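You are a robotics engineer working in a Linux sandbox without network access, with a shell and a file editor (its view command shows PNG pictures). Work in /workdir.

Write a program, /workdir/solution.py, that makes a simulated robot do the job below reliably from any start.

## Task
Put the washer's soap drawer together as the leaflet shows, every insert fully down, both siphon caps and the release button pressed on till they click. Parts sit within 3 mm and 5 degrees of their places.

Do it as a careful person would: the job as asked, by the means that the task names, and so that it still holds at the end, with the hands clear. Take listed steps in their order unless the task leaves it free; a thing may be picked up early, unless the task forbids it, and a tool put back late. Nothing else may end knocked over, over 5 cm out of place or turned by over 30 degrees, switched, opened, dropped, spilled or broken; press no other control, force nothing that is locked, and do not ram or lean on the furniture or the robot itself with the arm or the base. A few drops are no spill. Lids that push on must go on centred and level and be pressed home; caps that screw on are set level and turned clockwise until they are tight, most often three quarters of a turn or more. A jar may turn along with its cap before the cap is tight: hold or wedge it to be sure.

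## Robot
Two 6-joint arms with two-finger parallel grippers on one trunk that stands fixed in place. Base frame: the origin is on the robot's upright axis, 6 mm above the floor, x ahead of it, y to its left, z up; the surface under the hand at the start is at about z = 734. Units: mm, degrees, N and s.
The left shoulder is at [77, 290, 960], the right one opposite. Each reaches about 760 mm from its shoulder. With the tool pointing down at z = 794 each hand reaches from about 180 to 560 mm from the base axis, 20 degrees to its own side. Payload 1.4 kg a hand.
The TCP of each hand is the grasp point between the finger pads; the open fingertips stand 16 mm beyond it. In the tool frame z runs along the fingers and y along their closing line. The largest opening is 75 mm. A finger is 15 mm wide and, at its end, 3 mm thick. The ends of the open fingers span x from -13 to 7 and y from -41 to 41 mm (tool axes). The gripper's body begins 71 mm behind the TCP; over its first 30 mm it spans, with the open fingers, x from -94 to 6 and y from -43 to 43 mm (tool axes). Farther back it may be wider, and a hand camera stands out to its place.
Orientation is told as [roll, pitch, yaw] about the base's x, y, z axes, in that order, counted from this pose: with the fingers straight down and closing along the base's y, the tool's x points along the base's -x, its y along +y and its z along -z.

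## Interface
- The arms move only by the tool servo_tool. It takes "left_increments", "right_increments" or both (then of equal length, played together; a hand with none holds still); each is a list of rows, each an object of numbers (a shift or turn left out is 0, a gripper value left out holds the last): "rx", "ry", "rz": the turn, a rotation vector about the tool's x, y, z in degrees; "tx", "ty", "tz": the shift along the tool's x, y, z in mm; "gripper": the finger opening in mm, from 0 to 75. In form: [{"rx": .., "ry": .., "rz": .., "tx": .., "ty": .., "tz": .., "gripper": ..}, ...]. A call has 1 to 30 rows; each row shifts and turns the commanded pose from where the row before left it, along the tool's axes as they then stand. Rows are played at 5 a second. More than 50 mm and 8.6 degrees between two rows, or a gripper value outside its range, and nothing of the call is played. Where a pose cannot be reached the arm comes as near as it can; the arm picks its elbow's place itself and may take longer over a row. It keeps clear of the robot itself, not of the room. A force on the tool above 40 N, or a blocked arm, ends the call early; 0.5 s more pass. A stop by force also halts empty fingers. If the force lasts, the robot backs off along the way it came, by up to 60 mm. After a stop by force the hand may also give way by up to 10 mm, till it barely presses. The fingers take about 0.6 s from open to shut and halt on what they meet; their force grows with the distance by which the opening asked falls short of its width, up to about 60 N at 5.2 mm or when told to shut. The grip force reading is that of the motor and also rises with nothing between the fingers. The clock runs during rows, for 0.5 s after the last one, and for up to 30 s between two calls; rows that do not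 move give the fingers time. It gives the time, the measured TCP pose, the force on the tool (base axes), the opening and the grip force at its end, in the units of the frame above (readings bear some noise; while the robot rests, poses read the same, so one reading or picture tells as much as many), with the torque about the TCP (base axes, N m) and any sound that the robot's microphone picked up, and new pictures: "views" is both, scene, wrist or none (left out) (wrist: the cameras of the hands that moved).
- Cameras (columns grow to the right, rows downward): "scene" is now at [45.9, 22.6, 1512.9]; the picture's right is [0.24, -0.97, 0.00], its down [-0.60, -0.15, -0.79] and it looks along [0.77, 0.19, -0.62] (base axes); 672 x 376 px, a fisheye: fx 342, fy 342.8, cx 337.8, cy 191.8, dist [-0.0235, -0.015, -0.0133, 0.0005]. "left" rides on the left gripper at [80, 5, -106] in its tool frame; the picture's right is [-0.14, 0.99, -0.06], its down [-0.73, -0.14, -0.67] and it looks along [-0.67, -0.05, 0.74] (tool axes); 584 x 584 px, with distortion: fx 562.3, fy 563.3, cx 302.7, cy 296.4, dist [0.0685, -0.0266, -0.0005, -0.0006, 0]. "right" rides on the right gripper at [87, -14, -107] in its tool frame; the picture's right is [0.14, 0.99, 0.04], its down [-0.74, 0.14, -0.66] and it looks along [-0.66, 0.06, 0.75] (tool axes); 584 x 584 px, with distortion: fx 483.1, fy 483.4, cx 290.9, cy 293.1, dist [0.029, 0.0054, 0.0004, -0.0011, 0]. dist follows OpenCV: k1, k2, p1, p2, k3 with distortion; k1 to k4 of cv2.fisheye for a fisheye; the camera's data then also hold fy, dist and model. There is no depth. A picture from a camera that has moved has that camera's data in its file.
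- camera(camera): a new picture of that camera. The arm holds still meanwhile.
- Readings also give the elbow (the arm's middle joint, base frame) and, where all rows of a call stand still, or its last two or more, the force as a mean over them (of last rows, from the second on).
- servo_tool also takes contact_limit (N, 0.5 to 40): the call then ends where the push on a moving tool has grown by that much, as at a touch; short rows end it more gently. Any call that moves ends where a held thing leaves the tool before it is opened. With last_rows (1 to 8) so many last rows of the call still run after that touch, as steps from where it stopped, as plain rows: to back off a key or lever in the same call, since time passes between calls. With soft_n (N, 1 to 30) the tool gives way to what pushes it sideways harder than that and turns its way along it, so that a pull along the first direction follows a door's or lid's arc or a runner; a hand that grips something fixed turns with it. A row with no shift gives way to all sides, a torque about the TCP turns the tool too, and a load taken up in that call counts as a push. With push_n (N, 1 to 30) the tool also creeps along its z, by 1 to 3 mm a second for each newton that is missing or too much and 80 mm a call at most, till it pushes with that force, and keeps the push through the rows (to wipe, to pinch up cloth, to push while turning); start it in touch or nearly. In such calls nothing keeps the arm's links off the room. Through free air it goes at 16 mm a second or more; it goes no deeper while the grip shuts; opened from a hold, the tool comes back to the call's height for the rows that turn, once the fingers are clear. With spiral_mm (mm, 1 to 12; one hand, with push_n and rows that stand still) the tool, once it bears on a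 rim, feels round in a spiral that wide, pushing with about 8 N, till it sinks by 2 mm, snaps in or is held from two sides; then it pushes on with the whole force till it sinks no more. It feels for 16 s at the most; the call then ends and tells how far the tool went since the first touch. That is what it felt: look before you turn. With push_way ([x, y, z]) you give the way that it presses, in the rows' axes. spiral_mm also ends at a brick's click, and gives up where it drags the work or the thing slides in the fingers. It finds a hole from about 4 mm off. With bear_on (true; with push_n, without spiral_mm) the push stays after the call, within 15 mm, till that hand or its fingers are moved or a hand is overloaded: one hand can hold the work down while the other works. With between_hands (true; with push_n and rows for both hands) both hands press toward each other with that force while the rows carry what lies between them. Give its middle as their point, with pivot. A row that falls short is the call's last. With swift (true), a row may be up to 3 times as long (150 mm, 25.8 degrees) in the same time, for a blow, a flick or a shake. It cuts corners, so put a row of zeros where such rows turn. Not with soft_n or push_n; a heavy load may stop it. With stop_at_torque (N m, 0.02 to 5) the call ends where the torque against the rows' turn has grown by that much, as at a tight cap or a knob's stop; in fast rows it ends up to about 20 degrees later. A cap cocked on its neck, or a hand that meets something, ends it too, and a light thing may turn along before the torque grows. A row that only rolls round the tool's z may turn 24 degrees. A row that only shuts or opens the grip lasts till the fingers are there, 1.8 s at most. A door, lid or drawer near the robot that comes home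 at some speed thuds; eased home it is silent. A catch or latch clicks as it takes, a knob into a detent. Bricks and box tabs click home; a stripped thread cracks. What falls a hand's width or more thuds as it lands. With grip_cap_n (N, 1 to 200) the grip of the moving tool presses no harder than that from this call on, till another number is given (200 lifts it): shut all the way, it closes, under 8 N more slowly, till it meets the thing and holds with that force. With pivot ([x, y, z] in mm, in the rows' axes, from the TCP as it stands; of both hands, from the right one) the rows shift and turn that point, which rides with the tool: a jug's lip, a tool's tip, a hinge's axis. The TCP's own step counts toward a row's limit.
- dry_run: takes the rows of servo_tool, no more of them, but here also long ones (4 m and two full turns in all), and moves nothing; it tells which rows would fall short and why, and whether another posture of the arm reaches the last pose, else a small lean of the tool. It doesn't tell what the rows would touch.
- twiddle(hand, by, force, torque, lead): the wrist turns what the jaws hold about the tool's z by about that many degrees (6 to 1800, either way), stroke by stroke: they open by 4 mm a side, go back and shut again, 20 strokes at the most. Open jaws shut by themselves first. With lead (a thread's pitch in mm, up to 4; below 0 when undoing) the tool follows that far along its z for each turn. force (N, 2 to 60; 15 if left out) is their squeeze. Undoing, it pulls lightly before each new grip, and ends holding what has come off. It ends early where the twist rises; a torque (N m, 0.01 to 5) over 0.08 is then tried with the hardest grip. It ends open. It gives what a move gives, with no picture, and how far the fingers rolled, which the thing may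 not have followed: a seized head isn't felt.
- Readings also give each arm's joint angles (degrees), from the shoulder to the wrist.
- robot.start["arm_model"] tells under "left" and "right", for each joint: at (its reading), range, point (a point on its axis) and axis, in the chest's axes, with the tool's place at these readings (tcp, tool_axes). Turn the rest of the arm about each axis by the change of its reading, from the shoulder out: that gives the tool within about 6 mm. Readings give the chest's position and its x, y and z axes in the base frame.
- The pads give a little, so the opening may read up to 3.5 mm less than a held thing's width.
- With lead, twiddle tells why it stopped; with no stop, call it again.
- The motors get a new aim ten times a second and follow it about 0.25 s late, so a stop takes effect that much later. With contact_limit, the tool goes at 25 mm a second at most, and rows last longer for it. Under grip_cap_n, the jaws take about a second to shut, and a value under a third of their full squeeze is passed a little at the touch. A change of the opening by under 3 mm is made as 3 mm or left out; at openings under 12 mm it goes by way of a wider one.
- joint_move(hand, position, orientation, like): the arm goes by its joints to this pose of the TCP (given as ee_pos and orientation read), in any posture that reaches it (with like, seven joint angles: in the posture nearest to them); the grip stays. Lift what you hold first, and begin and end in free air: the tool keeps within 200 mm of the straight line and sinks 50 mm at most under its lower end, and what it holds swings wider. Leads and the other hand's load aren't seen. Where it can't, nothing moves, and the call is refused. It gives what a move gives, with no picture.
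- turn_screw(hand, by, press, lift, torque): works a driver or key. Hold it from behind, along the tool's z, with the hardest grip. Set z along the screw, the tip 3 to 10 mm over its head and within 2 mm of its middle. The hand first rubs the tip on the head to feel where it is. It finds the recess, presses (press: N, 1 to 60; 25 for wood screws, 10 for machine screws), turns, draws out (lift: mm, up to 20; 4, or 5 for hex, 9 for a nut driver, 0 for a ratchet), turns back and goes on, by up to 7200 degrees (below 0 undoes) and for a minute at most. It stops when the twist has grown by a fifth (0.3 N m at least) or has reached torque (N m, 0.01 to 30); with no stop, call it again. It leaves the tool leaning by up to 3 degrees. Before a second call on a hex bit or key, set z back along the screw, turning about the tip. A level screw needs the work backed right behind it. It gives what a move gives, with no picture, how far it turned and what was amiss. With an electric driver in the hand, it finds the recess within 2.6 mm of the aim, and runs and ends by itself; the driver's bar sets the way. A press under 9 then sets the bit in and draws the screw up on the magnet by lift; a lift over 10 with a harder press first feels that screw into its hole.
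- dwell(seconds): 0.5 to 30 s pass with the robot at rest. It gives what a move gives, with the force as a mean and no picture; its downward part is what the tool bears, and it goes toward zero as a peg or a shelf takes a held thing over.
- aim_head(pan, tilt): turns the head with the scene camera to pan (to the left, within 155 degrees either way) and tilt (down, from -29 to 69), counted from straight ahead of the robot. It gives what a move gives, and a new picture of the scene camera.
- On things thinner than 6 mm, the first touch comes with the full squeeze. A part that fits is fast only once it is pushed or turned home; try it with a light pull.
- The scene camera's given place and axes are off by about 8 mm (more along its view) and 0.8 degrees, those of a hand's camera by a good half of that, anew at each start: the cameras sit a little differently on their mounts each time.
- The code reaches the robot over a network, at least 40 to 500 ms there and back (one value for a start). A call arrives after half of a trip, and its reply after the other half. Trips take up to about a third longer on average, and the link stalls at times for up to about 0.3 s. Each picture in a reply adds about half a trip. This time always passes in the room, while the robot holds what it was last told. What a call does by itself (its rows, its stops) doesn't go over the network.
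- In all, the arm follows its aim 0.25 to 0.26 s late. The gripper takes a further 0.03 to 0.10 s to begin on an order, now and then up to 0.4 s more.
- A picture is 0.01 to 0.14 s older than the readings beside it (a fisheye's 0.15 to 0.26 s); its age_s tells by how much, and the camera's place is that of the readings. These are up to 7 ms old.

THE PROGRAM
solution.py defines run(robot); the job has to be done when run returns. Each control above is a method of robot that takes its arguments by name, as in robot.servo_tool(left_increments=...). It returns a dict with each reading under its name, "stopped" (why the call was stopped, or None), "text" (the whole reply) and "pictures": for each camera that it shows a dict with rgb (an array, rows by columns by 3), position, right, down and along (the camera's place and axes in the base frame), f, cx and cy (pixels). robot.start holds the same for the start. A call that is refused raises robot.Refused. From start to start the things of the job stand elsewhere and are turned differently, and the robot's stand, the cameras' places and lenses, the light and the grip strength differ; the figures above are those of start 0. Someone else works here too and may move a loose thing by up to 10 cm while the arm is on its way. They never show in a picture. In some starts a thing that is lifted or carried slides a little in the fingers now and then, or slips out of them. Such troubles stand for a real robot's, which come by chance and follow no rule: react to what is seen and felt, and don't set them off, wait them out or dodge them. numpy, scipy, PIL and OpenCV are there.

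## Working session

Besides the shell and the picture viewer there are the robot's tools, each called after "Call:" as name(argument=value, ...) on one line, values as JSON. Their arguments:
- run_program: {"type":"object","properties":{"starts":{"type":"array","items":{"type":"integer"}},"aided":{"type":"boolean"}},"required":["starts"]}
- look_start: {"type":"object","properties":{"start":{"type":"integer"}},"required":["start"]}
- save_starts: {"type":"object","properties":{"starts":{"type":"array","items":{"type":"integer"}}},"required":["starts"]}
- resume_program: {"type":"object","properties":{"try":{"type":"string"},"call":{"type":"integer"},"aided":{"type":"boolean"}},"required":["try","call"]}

Start 0 reads:
time_s: 0.0
left_ee_pos: [304.4, 137.0, 1010.6]
left_orientation: [0.1, -0.1, -0.6]
left_ft_force: [-0.5, 0.0, -0.7]
left_torque: [0.01, 0.02, 0.0]
left_finger_gap: 75.0
left_finger_force: 0.0
left_joint angles: [29.6, 13.5, 0.0, 82.5, 84.0, 90.2, 29.0]
left_elbow: [130.9, 259.9, 1216.9]
right_ee_pos: [265.2, -458.4, 1001.5]
right_orientation: [-0.2, 0.0, -0.7]
right_ft_force: [0.4, -0.3, 0.6]
right_torque: [0.0, -0.02, 0.01]
right_finger_gap: 75.0
right_finger_force: 0.1
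right_joint angles: [-32.4, 5.2, 0.0, 94.3, 80.5, 90.2, -31.8]
right_elbow: [97.1, -322.9, 1223.0]
chest position: [0.1, -0.0, 960.0]
chest axes: [[1.0, 0.0002, 0.0], [-0.0002, 1.0, 0.0], [0.0, 0.0, 1.0]]
head pan, tilt: [13.8, 38.0]
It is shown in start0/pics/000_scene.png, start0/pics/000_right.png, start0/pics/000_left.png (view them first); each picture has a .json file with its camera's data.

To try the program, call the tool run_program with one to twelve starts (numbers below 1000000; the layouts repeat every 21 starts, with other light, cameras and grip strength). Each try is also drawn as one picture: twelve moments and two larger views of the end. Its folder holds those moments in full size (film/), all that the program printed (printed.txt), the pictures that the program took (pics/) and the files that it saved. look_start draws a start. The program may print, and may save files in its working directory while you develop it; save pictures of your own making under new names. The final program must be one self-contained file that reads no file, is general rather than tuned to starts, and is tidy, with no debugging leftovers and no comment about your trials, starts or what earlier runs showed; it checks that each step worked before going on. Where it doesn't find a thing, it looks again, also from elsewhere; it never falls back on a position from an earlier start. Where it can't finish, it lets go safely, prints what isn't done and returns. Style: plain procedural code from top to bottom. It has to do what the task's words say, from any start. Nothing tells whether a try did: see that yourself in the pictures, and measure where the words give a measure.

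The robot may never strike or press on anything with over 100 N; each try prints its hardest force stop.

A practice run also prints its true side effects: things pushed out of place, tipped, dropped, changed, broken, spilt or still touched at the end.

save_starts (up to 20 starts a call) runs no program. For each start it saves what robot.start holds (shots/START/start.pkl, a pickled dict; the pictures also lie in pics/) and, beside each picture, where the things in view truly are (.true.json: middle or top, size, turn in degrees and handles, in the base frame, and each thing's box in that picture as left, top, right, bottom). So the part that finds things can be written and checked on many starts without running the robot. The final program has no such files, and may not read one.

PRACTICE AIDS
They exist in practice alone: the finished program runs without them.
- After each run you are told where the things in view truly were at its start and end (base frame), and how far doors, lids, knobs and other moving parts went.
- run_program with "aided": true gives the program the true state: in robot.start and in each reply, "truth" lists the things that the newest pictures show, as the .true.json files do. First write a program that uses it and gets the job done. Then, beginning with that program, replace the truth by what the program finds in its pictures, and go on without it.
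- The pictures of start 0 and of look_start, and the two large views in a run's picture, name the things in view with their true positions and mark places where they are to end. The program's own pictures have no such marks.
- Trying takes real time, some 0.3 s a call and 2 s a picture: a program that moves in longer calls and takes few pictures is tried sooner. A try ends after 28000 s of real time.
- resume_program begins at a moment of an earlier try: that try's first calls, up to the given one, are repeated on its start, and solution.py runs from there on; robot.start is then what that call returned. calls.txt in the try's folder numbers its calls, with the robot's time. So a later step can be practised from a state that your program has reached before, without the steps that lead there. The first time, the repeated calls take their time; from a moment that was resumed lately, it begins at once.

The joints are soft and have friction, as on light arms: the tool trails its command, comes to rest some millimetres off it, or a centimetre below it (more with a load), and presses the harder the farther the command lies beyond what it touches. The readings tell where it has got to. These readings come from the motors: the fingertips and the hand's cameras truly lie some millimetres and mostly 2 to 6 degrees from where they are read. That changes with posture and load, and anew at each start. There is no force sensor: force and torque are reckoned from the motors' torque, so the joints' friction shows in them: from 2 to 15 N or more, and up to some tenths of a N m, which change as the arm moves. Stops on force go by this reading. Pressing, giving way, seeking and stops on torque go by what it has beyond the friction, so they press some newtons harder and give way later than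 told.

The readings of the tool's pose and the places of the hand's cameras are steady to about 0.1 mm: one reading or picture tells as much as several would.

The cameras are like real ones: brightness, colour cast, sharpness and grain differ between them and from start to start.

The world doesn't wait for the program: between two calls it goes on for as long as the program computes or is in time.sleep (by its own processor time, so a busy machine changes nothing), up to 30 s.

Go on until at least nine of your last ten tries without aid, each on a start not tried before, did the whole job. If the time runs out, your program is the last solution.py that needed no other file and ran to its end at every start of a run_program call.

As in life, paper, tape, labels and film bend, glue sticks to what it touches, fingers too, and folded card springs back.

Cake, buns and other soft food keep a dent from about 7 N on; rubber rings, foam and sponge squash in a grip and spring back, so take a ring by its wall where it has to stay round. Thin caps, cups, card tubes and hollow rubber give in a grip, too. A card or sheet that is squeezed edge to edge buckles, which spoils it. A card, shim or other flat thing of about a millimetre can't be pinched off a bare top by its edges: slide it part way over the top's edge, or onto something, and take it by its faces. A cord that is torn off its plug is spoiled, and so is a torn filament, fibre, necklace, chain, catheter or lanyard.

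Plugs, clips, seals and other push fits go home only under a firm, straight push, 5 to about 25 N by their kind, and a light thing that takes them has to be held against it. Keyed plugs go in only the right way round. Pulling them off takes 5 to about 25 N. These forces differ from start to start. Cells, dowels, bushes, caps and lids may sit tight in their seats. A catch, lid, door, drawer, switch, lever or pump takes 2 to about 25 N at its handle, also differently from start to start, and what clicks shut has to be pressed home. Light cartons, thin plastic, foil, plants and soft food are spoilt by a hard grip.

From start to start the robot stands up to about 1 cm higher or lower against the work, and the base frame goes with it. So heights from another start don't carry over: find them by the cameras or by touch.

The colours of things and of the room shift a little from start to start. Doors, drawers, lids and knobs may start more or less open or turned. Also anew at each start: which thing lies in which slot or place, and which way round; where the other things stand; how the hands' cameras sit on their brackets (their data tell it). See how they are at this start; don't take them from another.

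```bash
cd /workdir; ls -laR . | head -60; cat start0/pics/*.json; nproc; free -g; python3 -c "import cv2,scipy,numpy;print(cv2.__version__,scipy.__version__,numpy.__version__)"
```

```text
.:
total 16
drwxr-xr-x  4 agent agent 4096 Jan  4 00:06 .
drwxr-xr-x 22 root  root  4096 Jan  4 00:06 ..
drwxr-xr-x  2 agent agent 4096 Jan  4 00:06 pics
drwxr-xr-x  3 agent agent 4096 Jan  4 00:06 start0

./pics:
total 8
drwxr-xr-x 2 agent agent 4096 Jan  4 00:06 .
drwxr-xr-x 4 agent agent 4096 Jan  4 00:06 ..

./start0:
total 12
drwxr-xr-x 3 agent agent 4096 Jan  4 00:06 .
drwxr-xr-x 4 agent agent 4096 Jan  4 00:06 ..
drwxr-xr-x 2 agent agent 4096 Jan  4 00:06 pics

./start0/pics:
total 1192
drwxr-xr-x 2 agent agent   4096 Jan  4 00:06 .
drwxr-xr-x 3 agent agent   4096 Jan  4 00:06 ..
-rw-r--r-- 1 agent agent    275 Jan  1  1970 000_left.json
-rw-r--r-- 1 agent agent 472887 Jan  1  1970 000_left.png
-rw-r--r-- 1 agent agent    272 Jan  1  1970 000_right.json
-rw-r--r-- 1 agent agent 396843 Jan  1  1970 000_right.png
-rw-r--r-- 1 agent agent    270 Jan  1  1970 000_scene.json
-rw-r--r-- 1 agent agent 324426 Jan  1  1970 000_scene.png
{"position": [225.1, 143.1, 1116.5], "right": [0.1513, 0.9868, 0.0577], "down": [0.726, -0.1506, 0.671], "along": [0.6708, -0.0596, -0.7392], "f": 562.3, "cx": 302.7, "cy": 296.4, "fy": 563.3, "dist": [0.0685, -0.0266, -0.0005, -0.0006, 0], "model": "radial", "age_s": 0.033}{"position": [178.3, -470.8, 1108.2], "right": [-0.1296, 0.9905, -0.0478], "down": [0.7413, 0.1289, 0.6587], "along": [0.6585, 0.05, -0.7509], "f": 483.1, "cx": 290.9, "cy": 293.1, "fy": 483.4, "dist": [0.029, 0.0054, 0.0004, -0.0011, 0], "model": "radial", "age_s": 0.04}{"position": [45.9, 22.6, 1512.9], "right": [0.2391, -0.971, 0.0], "down": [-0.5973, -0.1471, -0.7884], "along": [0.7656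, 0.1885, -0.6151], "f": 342.0, "cx": 337.8, "cy": 191.8, "fy": 342.8, "dist": [-0.0235, -0.015, -0.0133, 0.0005], "model": "fisheye", "age_s": 0.231}2
               total        used        free      shared  buff/cache   available
Mem:               3           0           3           0           0           3
Swap:              0           0           0
4.12.0 1.16.1 2.3.5
```

View /workdir/start0/pics/000_scene.png

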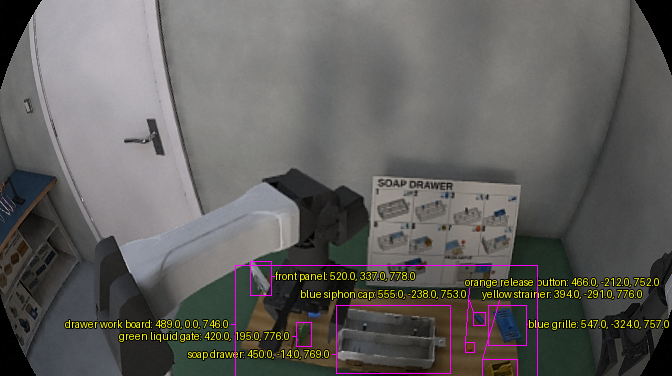

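View /workdir/start0/pics/000_left.png

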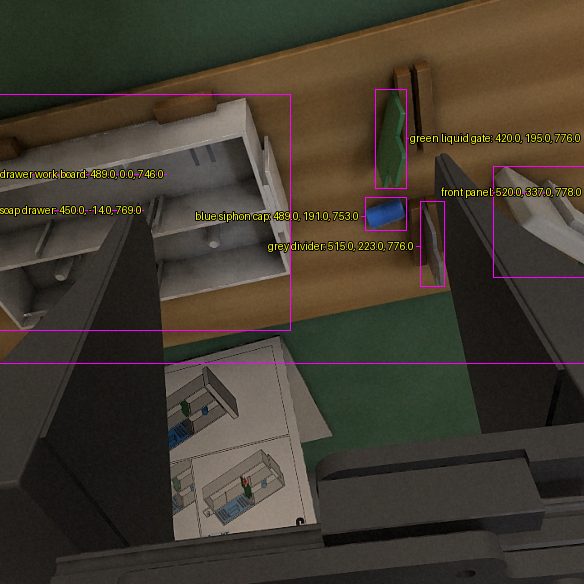

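View /workdir/start0/pics/000_right.png

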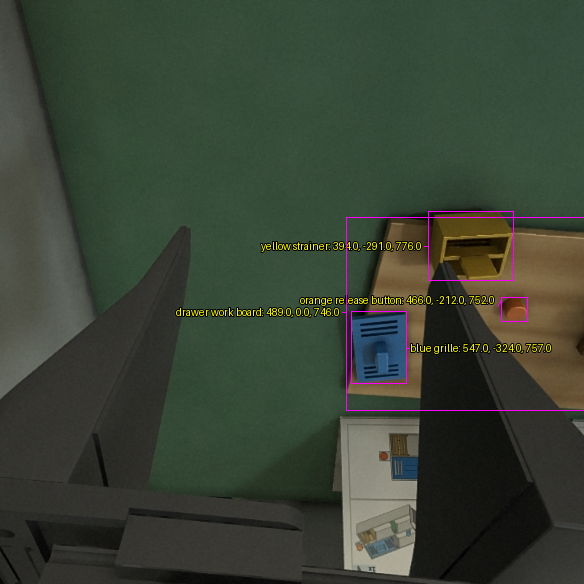

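Call:
save_starts(starts=[0,1,2,3,4,5,6,7,8,9,10,11,12,13,14,15,16,17,18,19])

```text
shots/0: start.pkl, pics/000_scene.true.json, pics/000_right.true.json, pics/000_left.true.json
shots/1: start.pkl, pics/000_scene.true.json, pics/000_right.true.json, pics/000_left.true.json
shots/2: start.pkl, pics/000_scene.true.json, pics/000_right.true.json, pics/000_left.true.json
shots/3: start.pkl, pics/000_scene.true.json, pics/000_right.true.json, pics/000_left.true.json
shots/4: start.pkl, pics/000_scene.true.json, pics/000_right.true.json, pics/000_left.true.json
shots/5: start.pkl, pics/000_scene.true.json, pics/000_right.true.json, pics/000_left.true.json
shots/6: start.pkl, pics/000_scene.true.json, pics/000_right.true.json, pics/000_left.true.json
shots/7: start.pkl, pics/000_scene.true.json, pics/000_right.true.json, pics/000_left.true.json
shots/8: start.pkl, pics/000_scene.true.json, pics/000_right.true.json, pics/000_left.true.json
shots/9: start.pkl, pics/000_scene.true.json, pics/000_right.true.json, pics/000_left.true.json
shots/10: start.pkl, pics/000_scene.true.json, pics/000_right.true.json, pics/000_left.true.json
shots/11: start.pkl, pics/000_scene.true.json, pics/000_right.true.json, pics/000_left.true.json
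shots/12: start.pkl, pics/000_scene.true.json, pics/000_right.true.json, pics/000_left.true.json
shots/13: start.pkl, pics/000_scene.true.json, pics/000_right.true.json, pics/000_left.true.json
shots/14: start.pkl, pics/000_scene.true.json, pics/000_right.true.json, pics/000_left.true.json
shots/15: start.pkl, pics/000_scene.true.json, pics/000_right.true.json, pics/000_left.true.json
shots/16: start.pkl, pics/000_scene.true.json, pics/000_right.true.json, pics/000_left.true.json
shots/17: start.pkl, pics/000_scene.true.json, pics/000_right.true.json, pics/000_left.true.json
shots/18: start.pkl, pics/000_scene.true.json, pics/000_right.true.json, pics/000_left.true.json
shots/19: start.pkl, pics/000_scene.true.json, pics/000_right.true.json, pics/000_left.true.json
```

Call:
look_start(start=1)

```text
time_s: 0.0
left_ee_pos: [255.2, 469.2, 967.6]
left_orientation: [0.2, 0.8, 0.7]
left_ft_force: [0.4, 0.4, 0.2]
left_torque: [0.01, 0.04, 0.01]
left_finger_gap: 75.1
left_finger_force: 0.1
left_joint angles: [-35.0, 5.2, 0.0, 102.1, 73.2, 90.6, -34.3]
left_elbow: [95.9, 324.9, 1222.9]
right_ee_pos: [266.4, -455.5, 966.3]
right_orientation: [-0.2, 1.1, -0.7]
right_ft_force: [-0.2, -0.1, 0.4]
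right_torque: [0.01, 0.01, 0.01]
right_finger_gap: 75.1
right_finger_force: 0.1
right_joint angles: [-31.6, 5.8, 0.0, 101.8, 73.2, 90.7, -30.8]
right_elbow: [99.9, -324.0, 1223.0]
chest position: [-0.0, 0.0, 960.0]
chest axes: [[1.0, 0.0001, 0.0], [-0.0001, 1.0, 0.0], [0.0, 0.0, 1.0]]
head pan, tilt: [-6.3, 68.8]
pictures: runs/002_start1/pics/000_scene.png, runs/002_start1/pics/000_right.png, runs/002_start1/pics/000_left.png
```

```bash
cd /workdir; ls shots/1/pics runs runs/*; cat shots/1/pics/000_scene.true.json; echo; python3 -c "
import pickle
d=pickle.load(open('shots/1/start.pkl','rb'))
for k,v in d.items():
    if k=='pictures':
        for c,p in v.items(): print(c,{a:(b if a!='rgb' else b.shape) for a,b in p.items()})
    else: print(k,v)
"
```

```text
runs:
002_start1

runs/002_start1:
pics

shots/1/pics:
000_left.json
000_left.png
000_left.true.json
000_right.json
000_right.png
000_right.true.json
000_scene.json
000_scene.png
000_scene.true.json
{"time_s": 0.0, "things": [{"name": "grey divider", "centre": [454.0, 224.0, 775.0], "size": [3.0, 54.0, 62.0], "yaw": 97.0, "tilt": 0, "foot_top_z": [744.0, 806.0], "box": [226, 127, 236, 153]}, {"name": "green liquid gate", "centre": [558.0, 236.0, 775.0], "size": [3.0, 54.0, 62.0], "yaw": 97.0, "tilt": 0, "foot_top_z": [744.0, 806.0], "box": [224, 97, 234, 121]}, {"name": "yellow strainer", "centre": [426.0, -277.0, 769.0], "size": [44.0, 54.0, 62.0], "yaw": 109.0, "tilt": 12, "foot_top_z": [732.0, 806.0], "box": [409, 118, 435, 146]}, {"name": "blue grille", "centre": [627.0, -194.0, 755.0], "size": [101.0, 54.0, 23.0], "yaw": 32.0, "tilt": 0, "foot_top_z": [744.0, 767.0], "box": [360, 64, 397, 95]}, {"name": "front panel", "centre": [444.0, 279.0, 777.0], "size": [21.0, 150.0, 66.0], "yaw": -46.0, "tilt": 0, "foot_top_z":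 [744.0, 810.0], "box": [187, 120, 234, 169]}, {"name": "blue siphon cap", "centre": [658.0, 280.0, 740.0], "size": [16.0, 16.0, 28.0], "yaw": -6.0, "tilt": 89, "foot_top_z": [729.0, 750.0], "box": [215, 86, 225, 93]}, {"name": "blue siphon cap", "centre": [558.0, -153.0, 752.0], "size": [16.0, 16.0, 28.0], "yaw": 157.0, "tilt": 89, "foot_top_z": [741.0, 762.0], "box": [362, 94, 374, 101]}]}
stopped None
text time_s: 0.0
left_ee_pos: [255.2, 469.2, 967.6]
left_orientation: [0.2, 0.8, 0.7]
left_ft_force: [0.4, 0.4, 0.2]
left_torque: [0.01, 0.04, 0.01]
left_finger_gap: 75.1
left_finger_force: 0.1
left_joint angles: [-35.0, 5.2, 0.0, 102.1, 73.2, 90.6, -34.3]
left_elbow: [95.9, 324.9, 1222.9]
right_ee_pos: [266.4, -455.5, 966.3]
right_orientation: [-0.2, 1.1, -0.7]
right_ft_force: [-0.2, -0.1, 0.4]
right_torque: [0.01, 0.01, 0.01]
right_finger_gap: 75.1
right_finger_force: 0.1
right_joint angles: [-31.6, 5.8, 0.0, 101.8, 73.2, 90.7, -30.8]
right_elbow: [99.9, -324.0, 1223.0]
chest position: [-0.0, 0.0, 960.0]
chest axes: [[1.0, 0.0001, 0.0], [-0.0001, 1.0, 0.0], [0.0, 0.0, 1.0]]
head pan, tilt: [-6.3, 68.8]
time_s 0.0
left_ee_pos [255.2, 469.2, 967.6]
left_orientation [0.2, 0.8, 0.7]
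left_ft_force [0.4, 0.4, 0.2]
left_torque [0.01, 0.04, 0.01]
left_finger_gap 75.1
left_finger_force 0.1
left_joint angles [-35.0, 5.2, 0.0, 102.1, 73.2, 90.6, -34.3]
left_elbow [95.9, 324.9, 1222.9]
right_ee_pos [266.4, -455.5, 966.3]
right_orientation [-0.2, 1.1, -0.7]
right_ft_force [-0.2, -0.1, 0.4]
right_torque [0.01, 0.01, 0.01]
right_finger_gap 75.1
right_finger_force 0.1
right_joint angles [-31.6, 5.8, 0.0, 101.8, 73.2, 90.7, -30.8]
right_elbow [99.9, -324.0, 1223.0]
chest position [-0.0, 0.0, 960.0]
chest axes [[1.0, 0.0001, 0.0], [-0.0001, 1.0, 0.0], [0.0, 0.0, 1.0]]
head pan, tilt [-6.3, 68.8]
scene {'position': array([  13.3,   -6.5, 1470.4]), 'right': array([-0.1096, -0.994 ,  0.    ]), 'down': array([-0.9264,  0.1022, -0.3624]), 'along': array([ 0.3602, -0.0397, -0.932 ]), 'f': 325.3, 'cx': 337.2, 'cy': 193.5, 'fy': 326.1, 'dist': array([-0.0154,  0.005 , -0.0126,  0.0004]), 'model': 'fisheye', 'age_s': 0.182, 'rgb': (376, 672, 3)}
right {'position': array([ 187.1, -459.9, 1068.8]), 'right': array([-0.0241,  0.9974,  0.0681]), 'down': array([ 0.8273, -0.0183,  0.5614]), 'along': array([ 0.5612,  0.0699, -0.8247]), 'f': 535.1, 'cx': 289.9, 'cy': 308.7, 'fy': 533.7, 'dist': array([ 0.0723, -0.0248, -0.0006, -0.0002,  0.    ]), 'model': 'radial', 'age_s': 0.036, 'rgb': (584, 584, 3)}
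left {'position': array([ 172.1,  477.2, 1075.5]), 'right': array([ 0.0345,  0.9993, -0.0124]), 'down': array([ 0.7836, -0.0194,  0.6209]), 'along': array([ 0.6203, -0.0312, -0.7837]), 'f': 468.3, 'cx': 302.3, 'cy': 291.2, 'fy': 469.5, 'dist': array([ 0.0529, -0.0341, -0.0002,  0.0005,  0.    ]), 'model': 'radial', 'age_s': 0.042, 'rgb': (584, 584, 3)}
arm_model {'left': {'at': [-35.05, 5.21, 0.0, 102.11, 73.25, 90.58, -34.32], 'range': [[-148.0, 173.0], [-88.0, 118.0], [0.0, 0.0], [2.0, 175.0], [-88.0, 88.0], [2.0, 178.0], [-118.0, 118.0]], 'point': [[60.0, 300.0, -40.9], [76.4, 311.5, 0.0], [76.4, 311.5, 0.0], [96.0, 325.2, 262.9], [302.1, 469.8, 247.2], [333.8, 492.1, 172.9], [301.0, 469.5, 138.0]], 'axis': [[0.0, 0.0, -1.0], [-0.5743, 0.8187, 0.0], [0.0, 0.0, 0.0], [-0.5743, 0.8187, 0.0], [-0.5743, 0.8187, 0.0], [0.8186, 0.5743, -0.0099], [0.0138, -0.0026, 0.9999]], 'slides': [False, False, False, False, False, False, False], 'tcp': [255.2, 469.3, 7.6], 'tool_axes': [[-0.9998, -0.0128, 0.0138], [-0.0127, 0.9999, 0.0027], [-0.0138, 0.0026, -0.9999]]}, 'right': {'at': [-31.55, 5.77, 0.0, 101.79, 73.23, 90.72, -30.8], 'range': [[-148.0, 173.0], [-88.0, 118.0], [0.0, 0.0], [2.0, 175.0], [-88.0, 88.0], [2.0, 178.0], [-118.0, 118.0]], 'point': [[60.0, -300.0, -40.9], [77.1, -310.4, 0.0], [77.1, -310.4, 0.0], [99.7, -324.3, 262.7], [314.1, -456.0, 245.9], [346.9, -476.2, 171.4], [312.6, -455.6, 136.7]], 'axis': [[0.0, 0.0, 1.0], [0.5233, 0.8521, 0.0], [0.0, 0.0, 0.0], [0.5233, 0.8521, 0.0], [0.5233, 0.8521, 0.0], [-0.8521, 0.5233, 0.0139], [-0.0184, -0.0034, -0.9998]], 'slides': [False, False, False, False, False, False, False], 'tcp': [266.2, -455.5, 6.5], 'tool_axes': [[-0.9997, 0.0132, 0.0183], [0.0131, 0.9999, -0.0037], [-0.0184, -0.0034, -0.9998]]}}
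```

View /workdir/runs/002_start1/pics/000_scene.png

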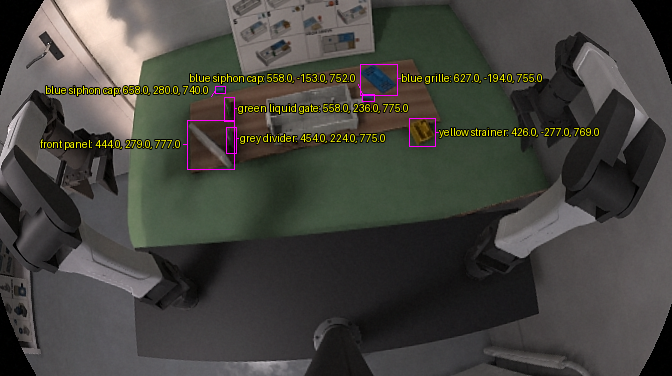

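```bash
cd /workdir; cat > survey.py <<'E'
import json,glob,pickle,sys
for s in range(21):
    try: d=pickle.load(open(f'shots/{s}/start.pkl','rb'))
    except: continue
    T={}
    for c in ['scene','left','right']:
        for t in json.load(open(f'shots/{s}/pics/000_{c}.true.json'))['things']:
            T[(t['name'],tuple(t.get('centre',t.get('top',[]))))]=t
    print('==',s,d['head pan, tilt'],d['left_ee_pos'],d['right_ee_pos'])
    for k in sorted(T):
        t=dict(T[k]); t.pop('box'); print('   ',*t.values())
E
python3 survey.py; cat shots/0/pics/000_scene.true.json
```

```text
== 0 [13.8, 38.0] [304.4, 137.0, 1010.6] [265.2, -458.4, 1001.5]
    blue grille [547.0, -324.0, 757.0] [101.0, 54.0, 23.0] 18.0 0 [745.0, 768.0]
{"time_s": 0.0, "things": [{"name": "grey divider", "centre": [515.0, 223.0, 776.0], "size": [3.0, 54.0, 62.0], "yaw": -86.0, "tilt": 0, "foot_top_z": [745.0, 807.0]}, {"name": "green liquid gate", "centre": [420.0, 195.0, 776.0], "size": [3.0, 54.0, 62.0], "yaw": -105.0, "tilt": 0, "foot_top_z": [745.0, 807.0], "box": [296, 322, 311, 346]}, {"name": "yellow strainer", "centre": [394.0, -291.0, 776.0], "size": [44.0, 54.0, 62.0], "yaw": 13.0, "tilt": 0, "foot_top_z": [745.0, 807.0], "box": [482, 359, 517, 386]}, {"name": "blue grille", "centre": [547.0, -324.0, 757.0], "size": [101.0, 54.0, 23.0], "yaw": 18.0, "tilt": 0, "foot_top_z": [745.0, 768.0], "box": [488, 305, 526, 345]}, {"name": "front panel", "centre": [520.0, 337.0, 778.0], "size": [21.0, 150.0, 66.0], "yaw": 139.0, "tilt": 0, "foot_top_z": [745.0, 811.0], "box": [250, 261, 271, 295]}, {"name": "blue siphon cap", "centre": [489.0, 191.0, 753.0], "size": [16.0, 16.0, 28.0], "yaw": 123.0, "tilt": 90, "foot_top_z": [745.0, 761.0]}, {"name": "blue siphon cap", "centre": [555.0, -238.0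, 753.0], "size": [16.0, 16.0, 28.0], "yaw": -161.0, "tilt": 90, "foot_top_z": [745.0, 761.0], "box": [473, 312, 485, 325]}, {"name": "orange release button", "centre": [466.0, -212.0, 752.0], "size": [20.0, 20.0, 14.0], "yaw": -131.0, "tilt": 0, "foot_top_z": [745.0, 759.0], "box": [465, 342, 474, 352]}, {"name": "soap drawer", "centre": [450.0, -14.0, 769.0], "size": [257.0, 120.0, 48.0], "yaw": -86.0, "tilt": 0, "foot_top_z": [745.0, 793.0], "box": [336, 305, 450, 373]}, {"name": "drawer work board", "centre": [489.0, 0.0, 746.0], "size": [700.0, 240.0, 26.0], "yaw": -86.0, "tilt": 0, "foot_top_z": [733.0, 759.0], "box": [235, 265, 537, 393]}]}Traceback (most recent call last):
  File "/workdir/survey.py", line 11, in <module>
    t=dict(T[k]); t.pop('box'); print('   ',*t.values())
                  ~~~~~^^^^^^^
KeyError: 'box'
```

```bash
cd /workdir; python3 -c "
import cv2,numpy as np,pickle
ims=[pickle.load(open(f'shots/{s}/start.pkl','rb'))['pictures']['scene']['rgb'][:,:,::-1] for s in range(12)]
cv2.imwrite('/tmp/m.png',np.vstack([np.hstack(ims[i*3:i*3+3]) for i in range(4)]))
"
```

```text
(no output)
```

View /tmp/m.png

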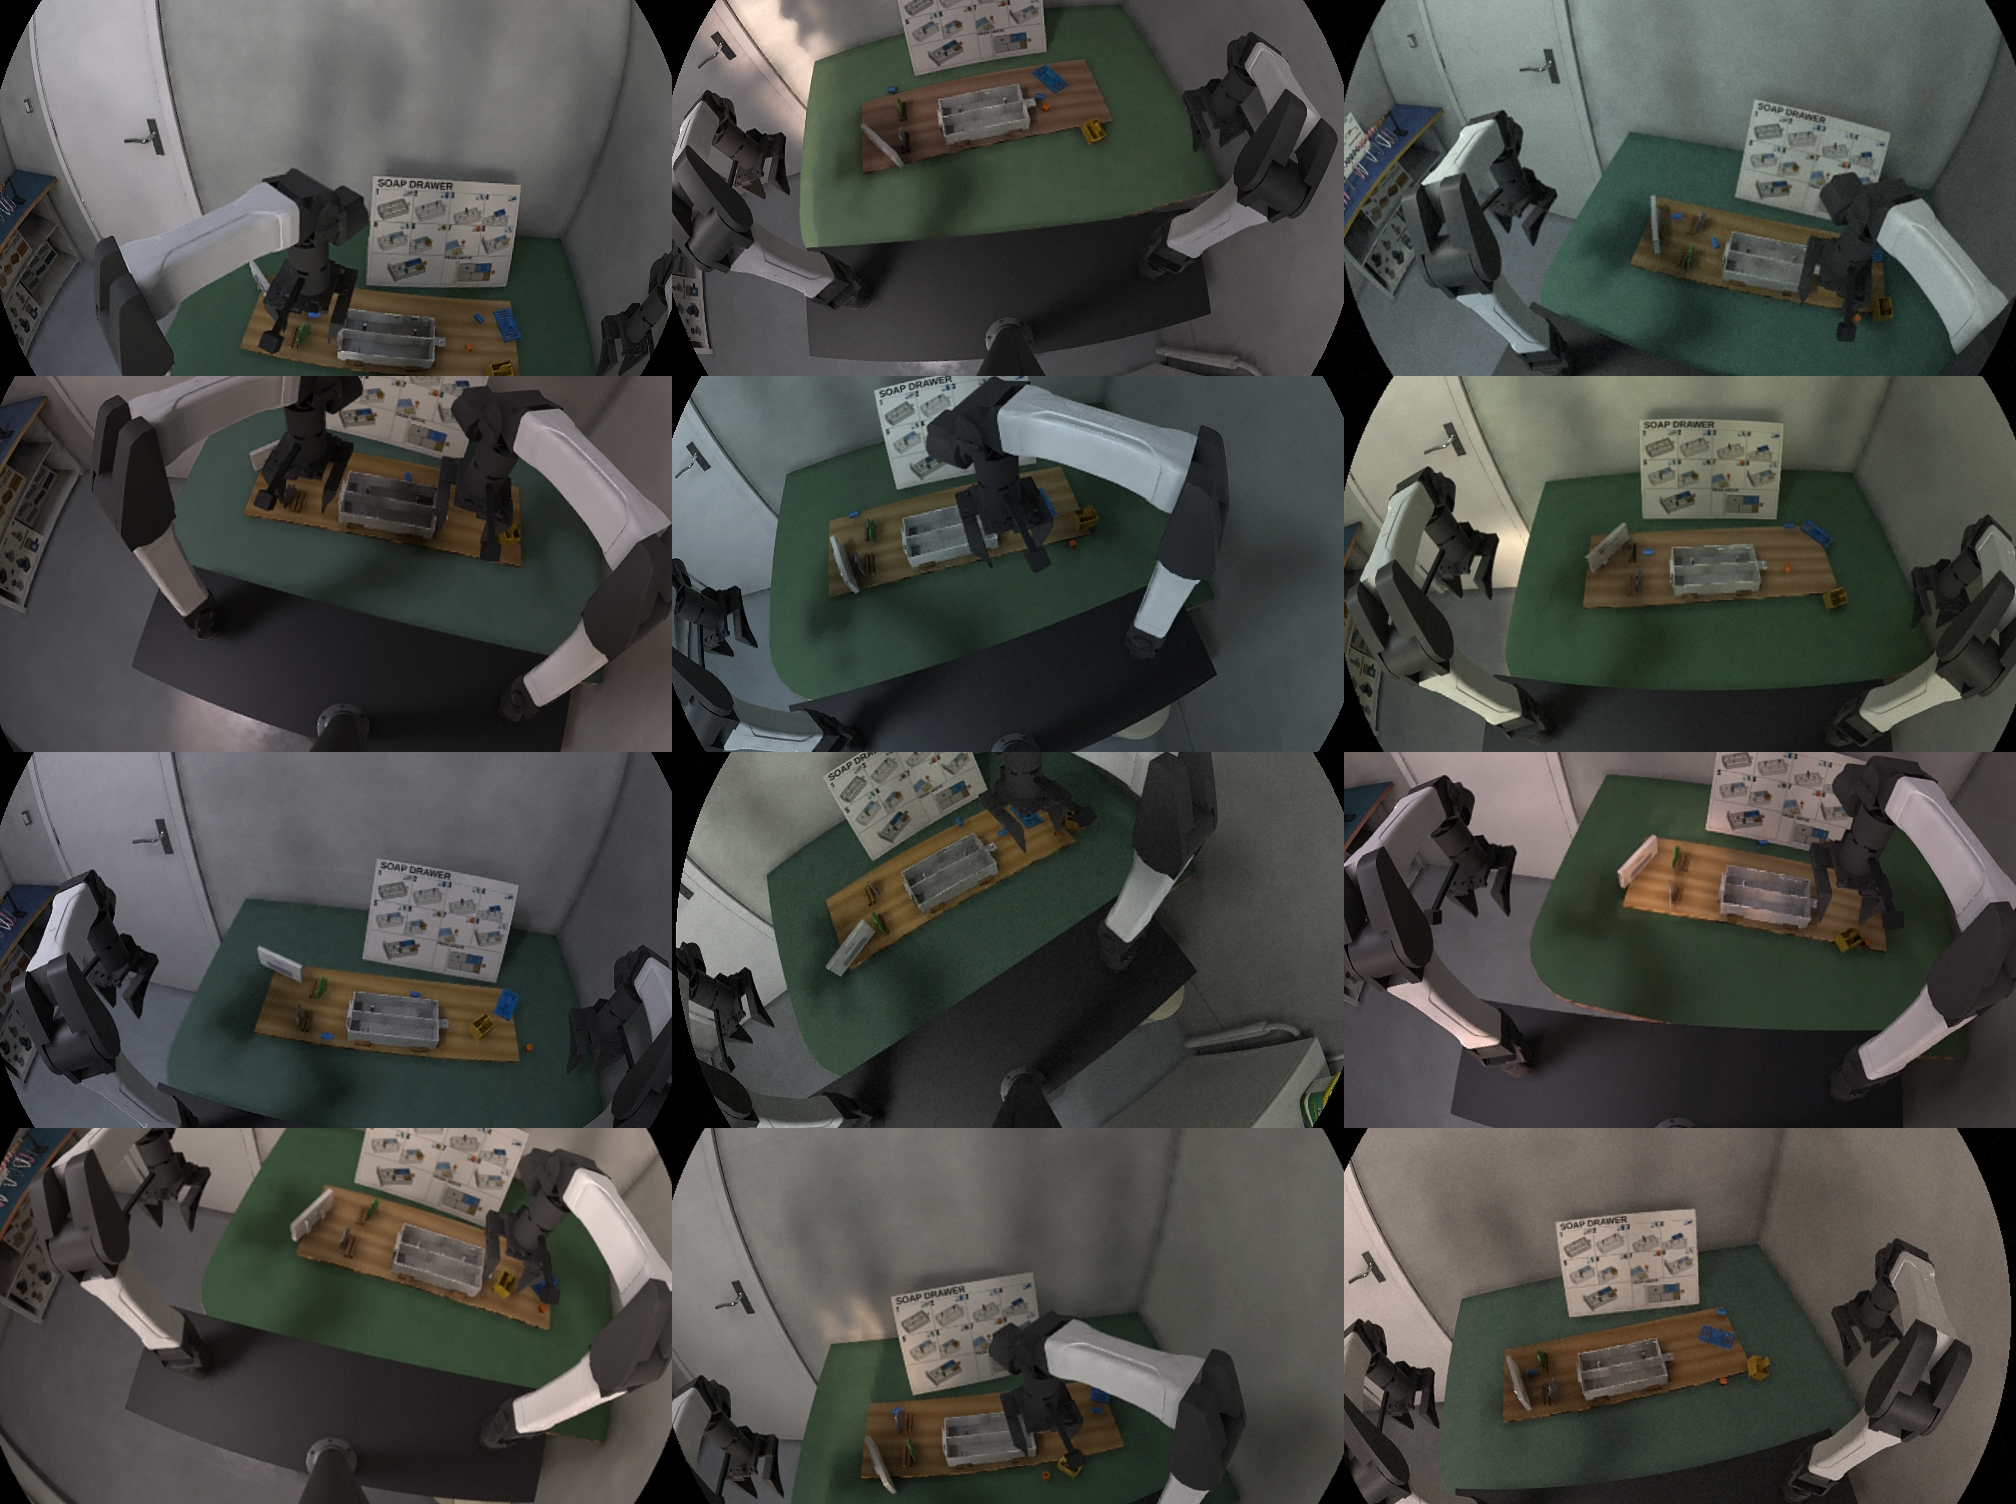

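```bash
cd /workdir; sed -i "s/t.pop('box')/t.pop('box',0); t.pop('size')/" survey.py; python3 survey.py | sed 's/\.0//g'
```

```text
== 0 [13.8, 38] [304.4, 137, 1010.6] [265.2, -458.4, 1001.5]
    blue grille [547, -324, 757] 18 0 [745, 768]
    blue siphon cap [489, 191, 753] 123 90 [745, 761]
    blue siphon cap [555, -238, 753] -161 90 [745, 761]
    drawer work board [489, 0, 746] -86 0 [733, 759]
    front panel [520, 337, 778] 139 0 [745, 811]
    green liquid gate [420, 195, 776] -105 0 [745, 807]
    grey divider [515, 223, 776] -86 0 [745, 807]
    orange release button [466, -212, 752] -131 0 [745, 759]
    soap drawer [450, -14, 769] -86 0 [745, 793]
    yellow strainer [394, -291, 776] 13 0 [745, 807]
== 1 [-6.3, 68.8] [255.2, 469.2, 967.6] [266.4, -455.5, 966.3]
    blue grille [627, -194, 755] 32 0 [744, 767]
    blue siphon cap [558, -153, 752] 157 89 [741, 762]
    blue siphon cap [658, 280, 740] -6 89 [729, 750]
    front panel [444, 279, 777] -46 0 [744, 810]
    green liquid gate [558, 236, 775] 97 0 [744, 806]
    grey divider [454, 224, 775] 97 0 [744, 806]
    yellow strainer [426, -277, 769] 109 12 [732, 806]
== 2 [18.3, 47] [255.1, 472.2, 982.3] [299.5, -141.3, 984.9]
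    blue grille [633, -352, 771] 12 0 [760, 783]
    blue siphon cap [514, 105, 768] -147 90 [760, 776]
    drawer work board [525, -43, 761] -86 0 [748, 774]
    front panel [507, 271, 793] -65 0 [760, 826]
    green liquid gate [447, 152, 791] 93 0 [760, 822]
    grey divider [557, 159, 791] 80 0 [760, 822]
    orange release button [400, -313, 755] -117 0 [748, 762]
    soap drawer [485, -56, 784] -86 0 [760, 808]
    yellow strainer [429, -378, 791] 100 0 [760, 822]
== 3 [15.9, 68.8] [293.1, 156.6, 972.5] [309.7, -115.6, 973.2]
    blue grille [554, -236, 759] -178 0 [748, 771]
    blue siphon cap [554, -9, 756] 21 90 [748, 764]
    blue siphon cap [620, -171, 756] -135 90 [748, 764]
    drawer work board [493, 24, 749] -87 0 [736, 762]
    front panel [540, 337, 781] 43 0 [748, 814]
    green liquid gate [516, 222, 779] 92 0 [748, 810]
    grey divider [416, 261, 779] 77 0 [748, 810]
    orange release button [398, -234, 755] 169 0 [748, 762]
    soap drawer [454, 10, 772] -87 0 [748, 796]
    yellow strainer [468, -283, 779] -69 0 [748, 810]
== 4 [-19.7, 62.6] [272.3, 457.1, 972.9] [252.1, -98.4, 1013.6]
    blue grille [500, -276, 762] 2 0 [750, 773]
    blue siphon cap [646, -205, 752] 8 180 [738, 766]
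    blue siphon cap [661, 224, 758] 101 90 [750, 766]
    drawer work board [525, -28, 751] -96 0 [738, 764]
    front panel [494, 264, 783] 101 0 [750, 816]
    green liquid gate [572, 171, 781] 78 0 [750, 812]
    grey divider [482, 218, 781] 96 0 [750, 812]
    orange release button [359, -307, 748] 92 88 [734, 762]
    soap drawer [484, -35, 774] -96 0 [750, 798]
    yellow strainer [409, -362, 781] 179 0 [750, 812]
== 5 [0.9, 56.7] [284.5, 429.6, 1010] [237.1, -497.9, 984.8]
    blue grille [649, -397, 773] -136 0 [761, 784]
    blue siphon cap [561, 116, 769] 145 90 [761, 777]
    front panel [555, 223, 794] -126 0 [761, 827]
    green liquid gate [557, 160, 792] 95 0 [761, 823]
    grey divider [460, 130, 792] 84 0 [761, 823]
    yellow strainer [411, -398, 786] 18 19 [749, 822]
== 6 [9, 45.3] [243.4, 480.5, 1022.8] [276.1, -439.2, 975.4]
    blue grille [583, -380, 765] -27 0 [754, 777]
    blue siphon cap [414, 111, 762] -88 90 [754, 770]
    front panel [602, 282, 787] -19 0 [754, 820]
    green liquid gate [547, 151, 785] 73 0 [754, 816]
    grey divider [448, 190, 785] 100 0 [754, 816]
    orange release button [446, -436, 749] 44 0 [742, 756]
    yellow strainer [489, -285, 785] 40 0 [754, 816]
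== 7 [-34.4, 68.8] [298.5, 397.5, 978.7] [290.2, -266.7, 1017.7]
    blue grille [546, -421, 766] 177 0 [754, 777]
    blue siphon cap [522, -324, 762] 169 89 [751, 773]
    blue siphon cap [632, -245, 762] -94 88 [751, 773]
    drawer work board [523, -135, 755] -92 0 [742, 768]
    front panel [447, 183, 787] 21 0 [754, 820]
    green liquid gate [466, 88, 785] 88 0 [754, 816]
    grey divider [575, 63, 785] 100 0 [754, 816]
    orange release button [436, -451, 761] -101 0 [754, 768]
    soap drawer [482, -144, 778] -92 0 [754, 802]
    yellow strainer [444, -522, 773] 137 0 [742, 804]
== 8 [4.6, 62.1] [304, 387.7, 968.8] [313.9, -238.6, 1017.9]
    blue grille [603, -509, 755] -6 0 [743, 766]
    blue siphon cap [725, -189, 739] 24 89 [729, 750]
    drawer work board [556, -183, 744] -96 0 [731, 757]
    front panel [594, 153, 776] 61 0 [743, 809]
    green liquid gate [620, 56, 774] 75 0 [743, 805]
    grey divider [500, 60, 774] -84 0 [743, 805]
    orange release button [415, -452, 750] 21 0 [743, 757]
    soap drawer [515, -190, 767] -96 0 [743, 791]
    yellow strainer [416, -393, 774] 28 0 [743, 805]
== 9 [13.1, 68.8] [293.8, 408.3, 975.3] [317.1, -233.3, 978.3]
    blue grille [489, -485, 765] -44 0 [753, 776]
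    blue siphon cap [588, -302, 761] 50 90 [753, 769]
    drawer work board [495, -160, 754] -94 0 [741, 767]
    front panel [499, 176, 786] -115 0 [753, 819]
    green liquid gate [564, 32, 784] 69 0 [753, 815]
    grey divider [457, 84, 784] 79 0 [753, 815]
    orange release button [403, -472, 760] -7 0 [753, 767]
    soap drawer [454, -169, 777] -94 0 [753, 801]
    yellow strainer [438, -344, 784] 66 0 [753, 815]
== 10 [-15, 39.6] [278.8, 435.8, 966.3] [297.9, -148.2, 967.5]
    blue grille [535, -418, 754] -31 0 [742, 765]
    blue siphon cap [463, -371, 750] 160 89 [739, 761]
    blue siphon cap [604, 181, 750] -155 89 [739, 761]
    drawer work board [494, -66, 743] -96 0 [730, 756]
    front panel [425, 230, 775] 109 0 [742, 808]
    green liquid gate [465, 141, 773] -87 0 [742, 804]
    grey divider [553, 168, 773] -106 0 [742, 804]
    orange release button [324, -174, 737] 76 180 [730, 744]
    soap drawer [453, -73, 766] -96 0 [742, 790]
    yellow strainer [327, -240, 768] 128 13 [730, 806]
== 11 [-10.4, 50.1] [274.6, 452.2, 978.8] [253.4, -475.3, 1011.8]
    blue grille [537, -275, 767] -122 0 [756, 779]
    blue siphon cap [509, 271, 763] -166 89 [753, 774]
    front panel [466, 303, 789] 110 0 [756, 822]
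    green liquid gate [537, 235, 787] 93 0 [756, 818]
    grey divider [437, 199, 787] 74 0 [756, 818]
    orange release button [394, -253, 751] -94 0 [744, 758]
    yellow strainer [404, -360, 781] 78 28 [744, 819]
== 12 [2.6, 51.9] [275.8, 443.2, 972.9] [296.5, -148.5, 1006.7]
    blue grille [495, -334, 762] 84 0 [750, 773]
    blue siphon cap [561, -378, 758] 168 90 [750, 766]
    drawer work board [499, -53, 751] -95 0 [738, 764]
    front panel [417, 282, 783] 173 0 [750, 816]
    green liquid gate [453, 171, 781] 85 0 [750, 812]
    grey divider [551, 140, 781] -90 0 [750, 812]
    orange release button [404, -431, 745] 150 0 [738, 752]
    soap drawer [459, -61, 774] -95 0 [750, 798]
    yellow strainer [336, -222, 769] 85 0 [738, 800]
== 13 [1.9, 62.1] [283, 436.2, 982.7] [303, -147.3, 1017.1]
    blue grille [592, -337, 770] 3 0 [758, 781]
    blue siphon cap [579, -241, 766] -49 90 [758, 774]
    blue siphon cap [627, 192, 766] -166 90 [758, 774]
    drawer work board [533, -58, 759] -87 0 [746, 772]
    front panel [422, 211, 791] -115 0 [758, 824]
    green liquid gate [560, 164, 789] 94 0 [758, 820]
    grey divider [455, 158, 789] 93 0 [758, 820]
    orange release button [408, -221, 753] 21 0 [746, 760]
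    soap drawer [494, -72, 782] -87 0 [758, 806]
    yellow strainer [396, -363, 777] 20 0 [746, 808]
== 14 [-15.8, 67.6] [251.5, 478.4, 972.6] [274.3, -450.2, 973.3]
    blue grille [615, -260, 762] -140 0 [750, 773]
    blue siphon cap [545, -149, 758] 46 90 [750, 766]
    blue siphon cap [604, 275, 758] 38 90 [750, 766]
    front panel [465, 327, 783] -88 0 [750, 816]
    green liquid gate [445, 232, 781] -86 0 [750, 812]
    grey divider [542, 236, 781] -76 0 [750, 812]
    orange release button [395, -247, 745] -35 0 [738, 752]
    yellow strainer [492, -275, 781] 110 0 [750, 812]
== 15 [17.1, 62.8] [274.1, 443.9, 1006.1] [281.6, -179.2, 1014.9]
    blue grille [631, -385, 770] 1 12 [748, 791]
    blue siphon cap [563, -88, 768] 179 89 [757, 778]
    drawer work board [501, -66, 761] -90 0 [748, 774]
    front panel [506, 274, 793] 88 0 [760, 826]
    green liquid gate [551, 131, 791] 77 0 [760, 822]
    grey divider [426, 175, 791] 76 0 [760, 822]
    soap drawer [461, -78, 784] -90 0 [760, 808]
    yellow strainer [386, -276, 791] 50 0 [760, 822]
== 16 [-0.9, 60.8] [311.6, 110.2, 975.8] [299.4, -141.1, 974.9]
    blue grille [587, -369, 761] 42 0 [750, 773]
    blue siphon cap [612, 32, 758] -154 90 [750, 766]
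    blue siphon cap [630, -190, 746] 14 89 [735, 756]
    drawer work board [506, -38, 751] -93 0 [738, 764]
    front panel [424, 257, 783] -72 0 [750, 816]
    green liquid gate [559, 179, 781] -93 0 [750, 812]
    grey divider [454, 185, 781] 87 0 [750, 812]
    orange release button [390, -344, 757] 80 0 [750, 764]
    soap drawer [466, -48, 774] -93 0 [750, 798]
    yellow strainer [450, -231, 781] 92 0 [750, 812]
== 17 [16, 68.8] [296.4, 151.2, 973.3] [304, -129.7, 999]
    blue grille [604, -393, 760] 167 0 [748, 771]
    blue siphon cap [516, 98, 756] 101 90 [748, 764]
    blue siphon cap [569, 108, 756] 84 90 [748, 764]
    drawer work board [546, -75, 749] -85 0 [736, 762]
    front panel [445, 175, 781] -64 0 [748, 814]
    green liquid gate [565, 148, 779] 95 0 [748, 810]
    grey divider [444, 116, 779] 93 0 [748, 810]
    orange release button [502, -445, 743] 19 0 [736, 750]
    soap drawer [507, -90, 772] -85 0 [748, 796]
    yellow strainer [515, -278, 779] -132 0 [748, 810]
== 18 [14.6, 64.4] [273.7, 453.4, 1002.9] [253.3, -473.9, 977.1]
    blue grille [596, -203, 766] 79 0 [754, 777]
    blue siphon cap [545, -364, 762] -45 90 [754, 771]
    blue siphon cap [637, -105, 762] 122 90 [754, 770]
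    front panel [532, 282, 787] -113 0 [754, 820]
    green liquid gate [530, 228, 785] 109 0 [754, 816]
    grey divider [445, 179, 785] 95 0 [754, 816]
    orange release button [520, -297, 761] -178 0 [754, 768]
    yellow strainer [430, -226, 785] -147 0 [754, 816]
== 19 [-19.6, 36] [227.9, 491.3, 1011.8] [286.4, -424.7, 973.4]
    blue grille [562, -240, 763] 167 0 [751, 774]
    blue siphon cap [554, -95, 759] 96 89 [748, 770]
    blue siphon cap [592, -69, 759] 80 89 [748, 770]
    front panel [455, 319, 784] -100 0 [751, 817]
    green liquid gate [515, 284, 782] 97 0 [751, 813]
    grey divider [408, 287, 782] 100 0 [751, 813]
    orange release button [452, -297, 758] -43 0 [751, 765]
    yellow strainer [492, -153, 782] -175 0 [751, 813]
```

Call:
save_starts(starts=[20,21,22,42])

```text
shots/20: start.pkl, pics/000_scene.true.json, pics/000_right.true.json, pics/000_left.true.json
shots/21: start.pkl, pics/000_scene.true.json, pics/000_right.true.json, pics/000_left.true.json
shots/22: start.pkl, pics/000_scene.true.json, pics/000_right.true.json, pics/000_left.true.json
shots/42: start.pkl, pics/000_scene.true.json, pics/000_right.true.json, pics/000_left.true.json
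```

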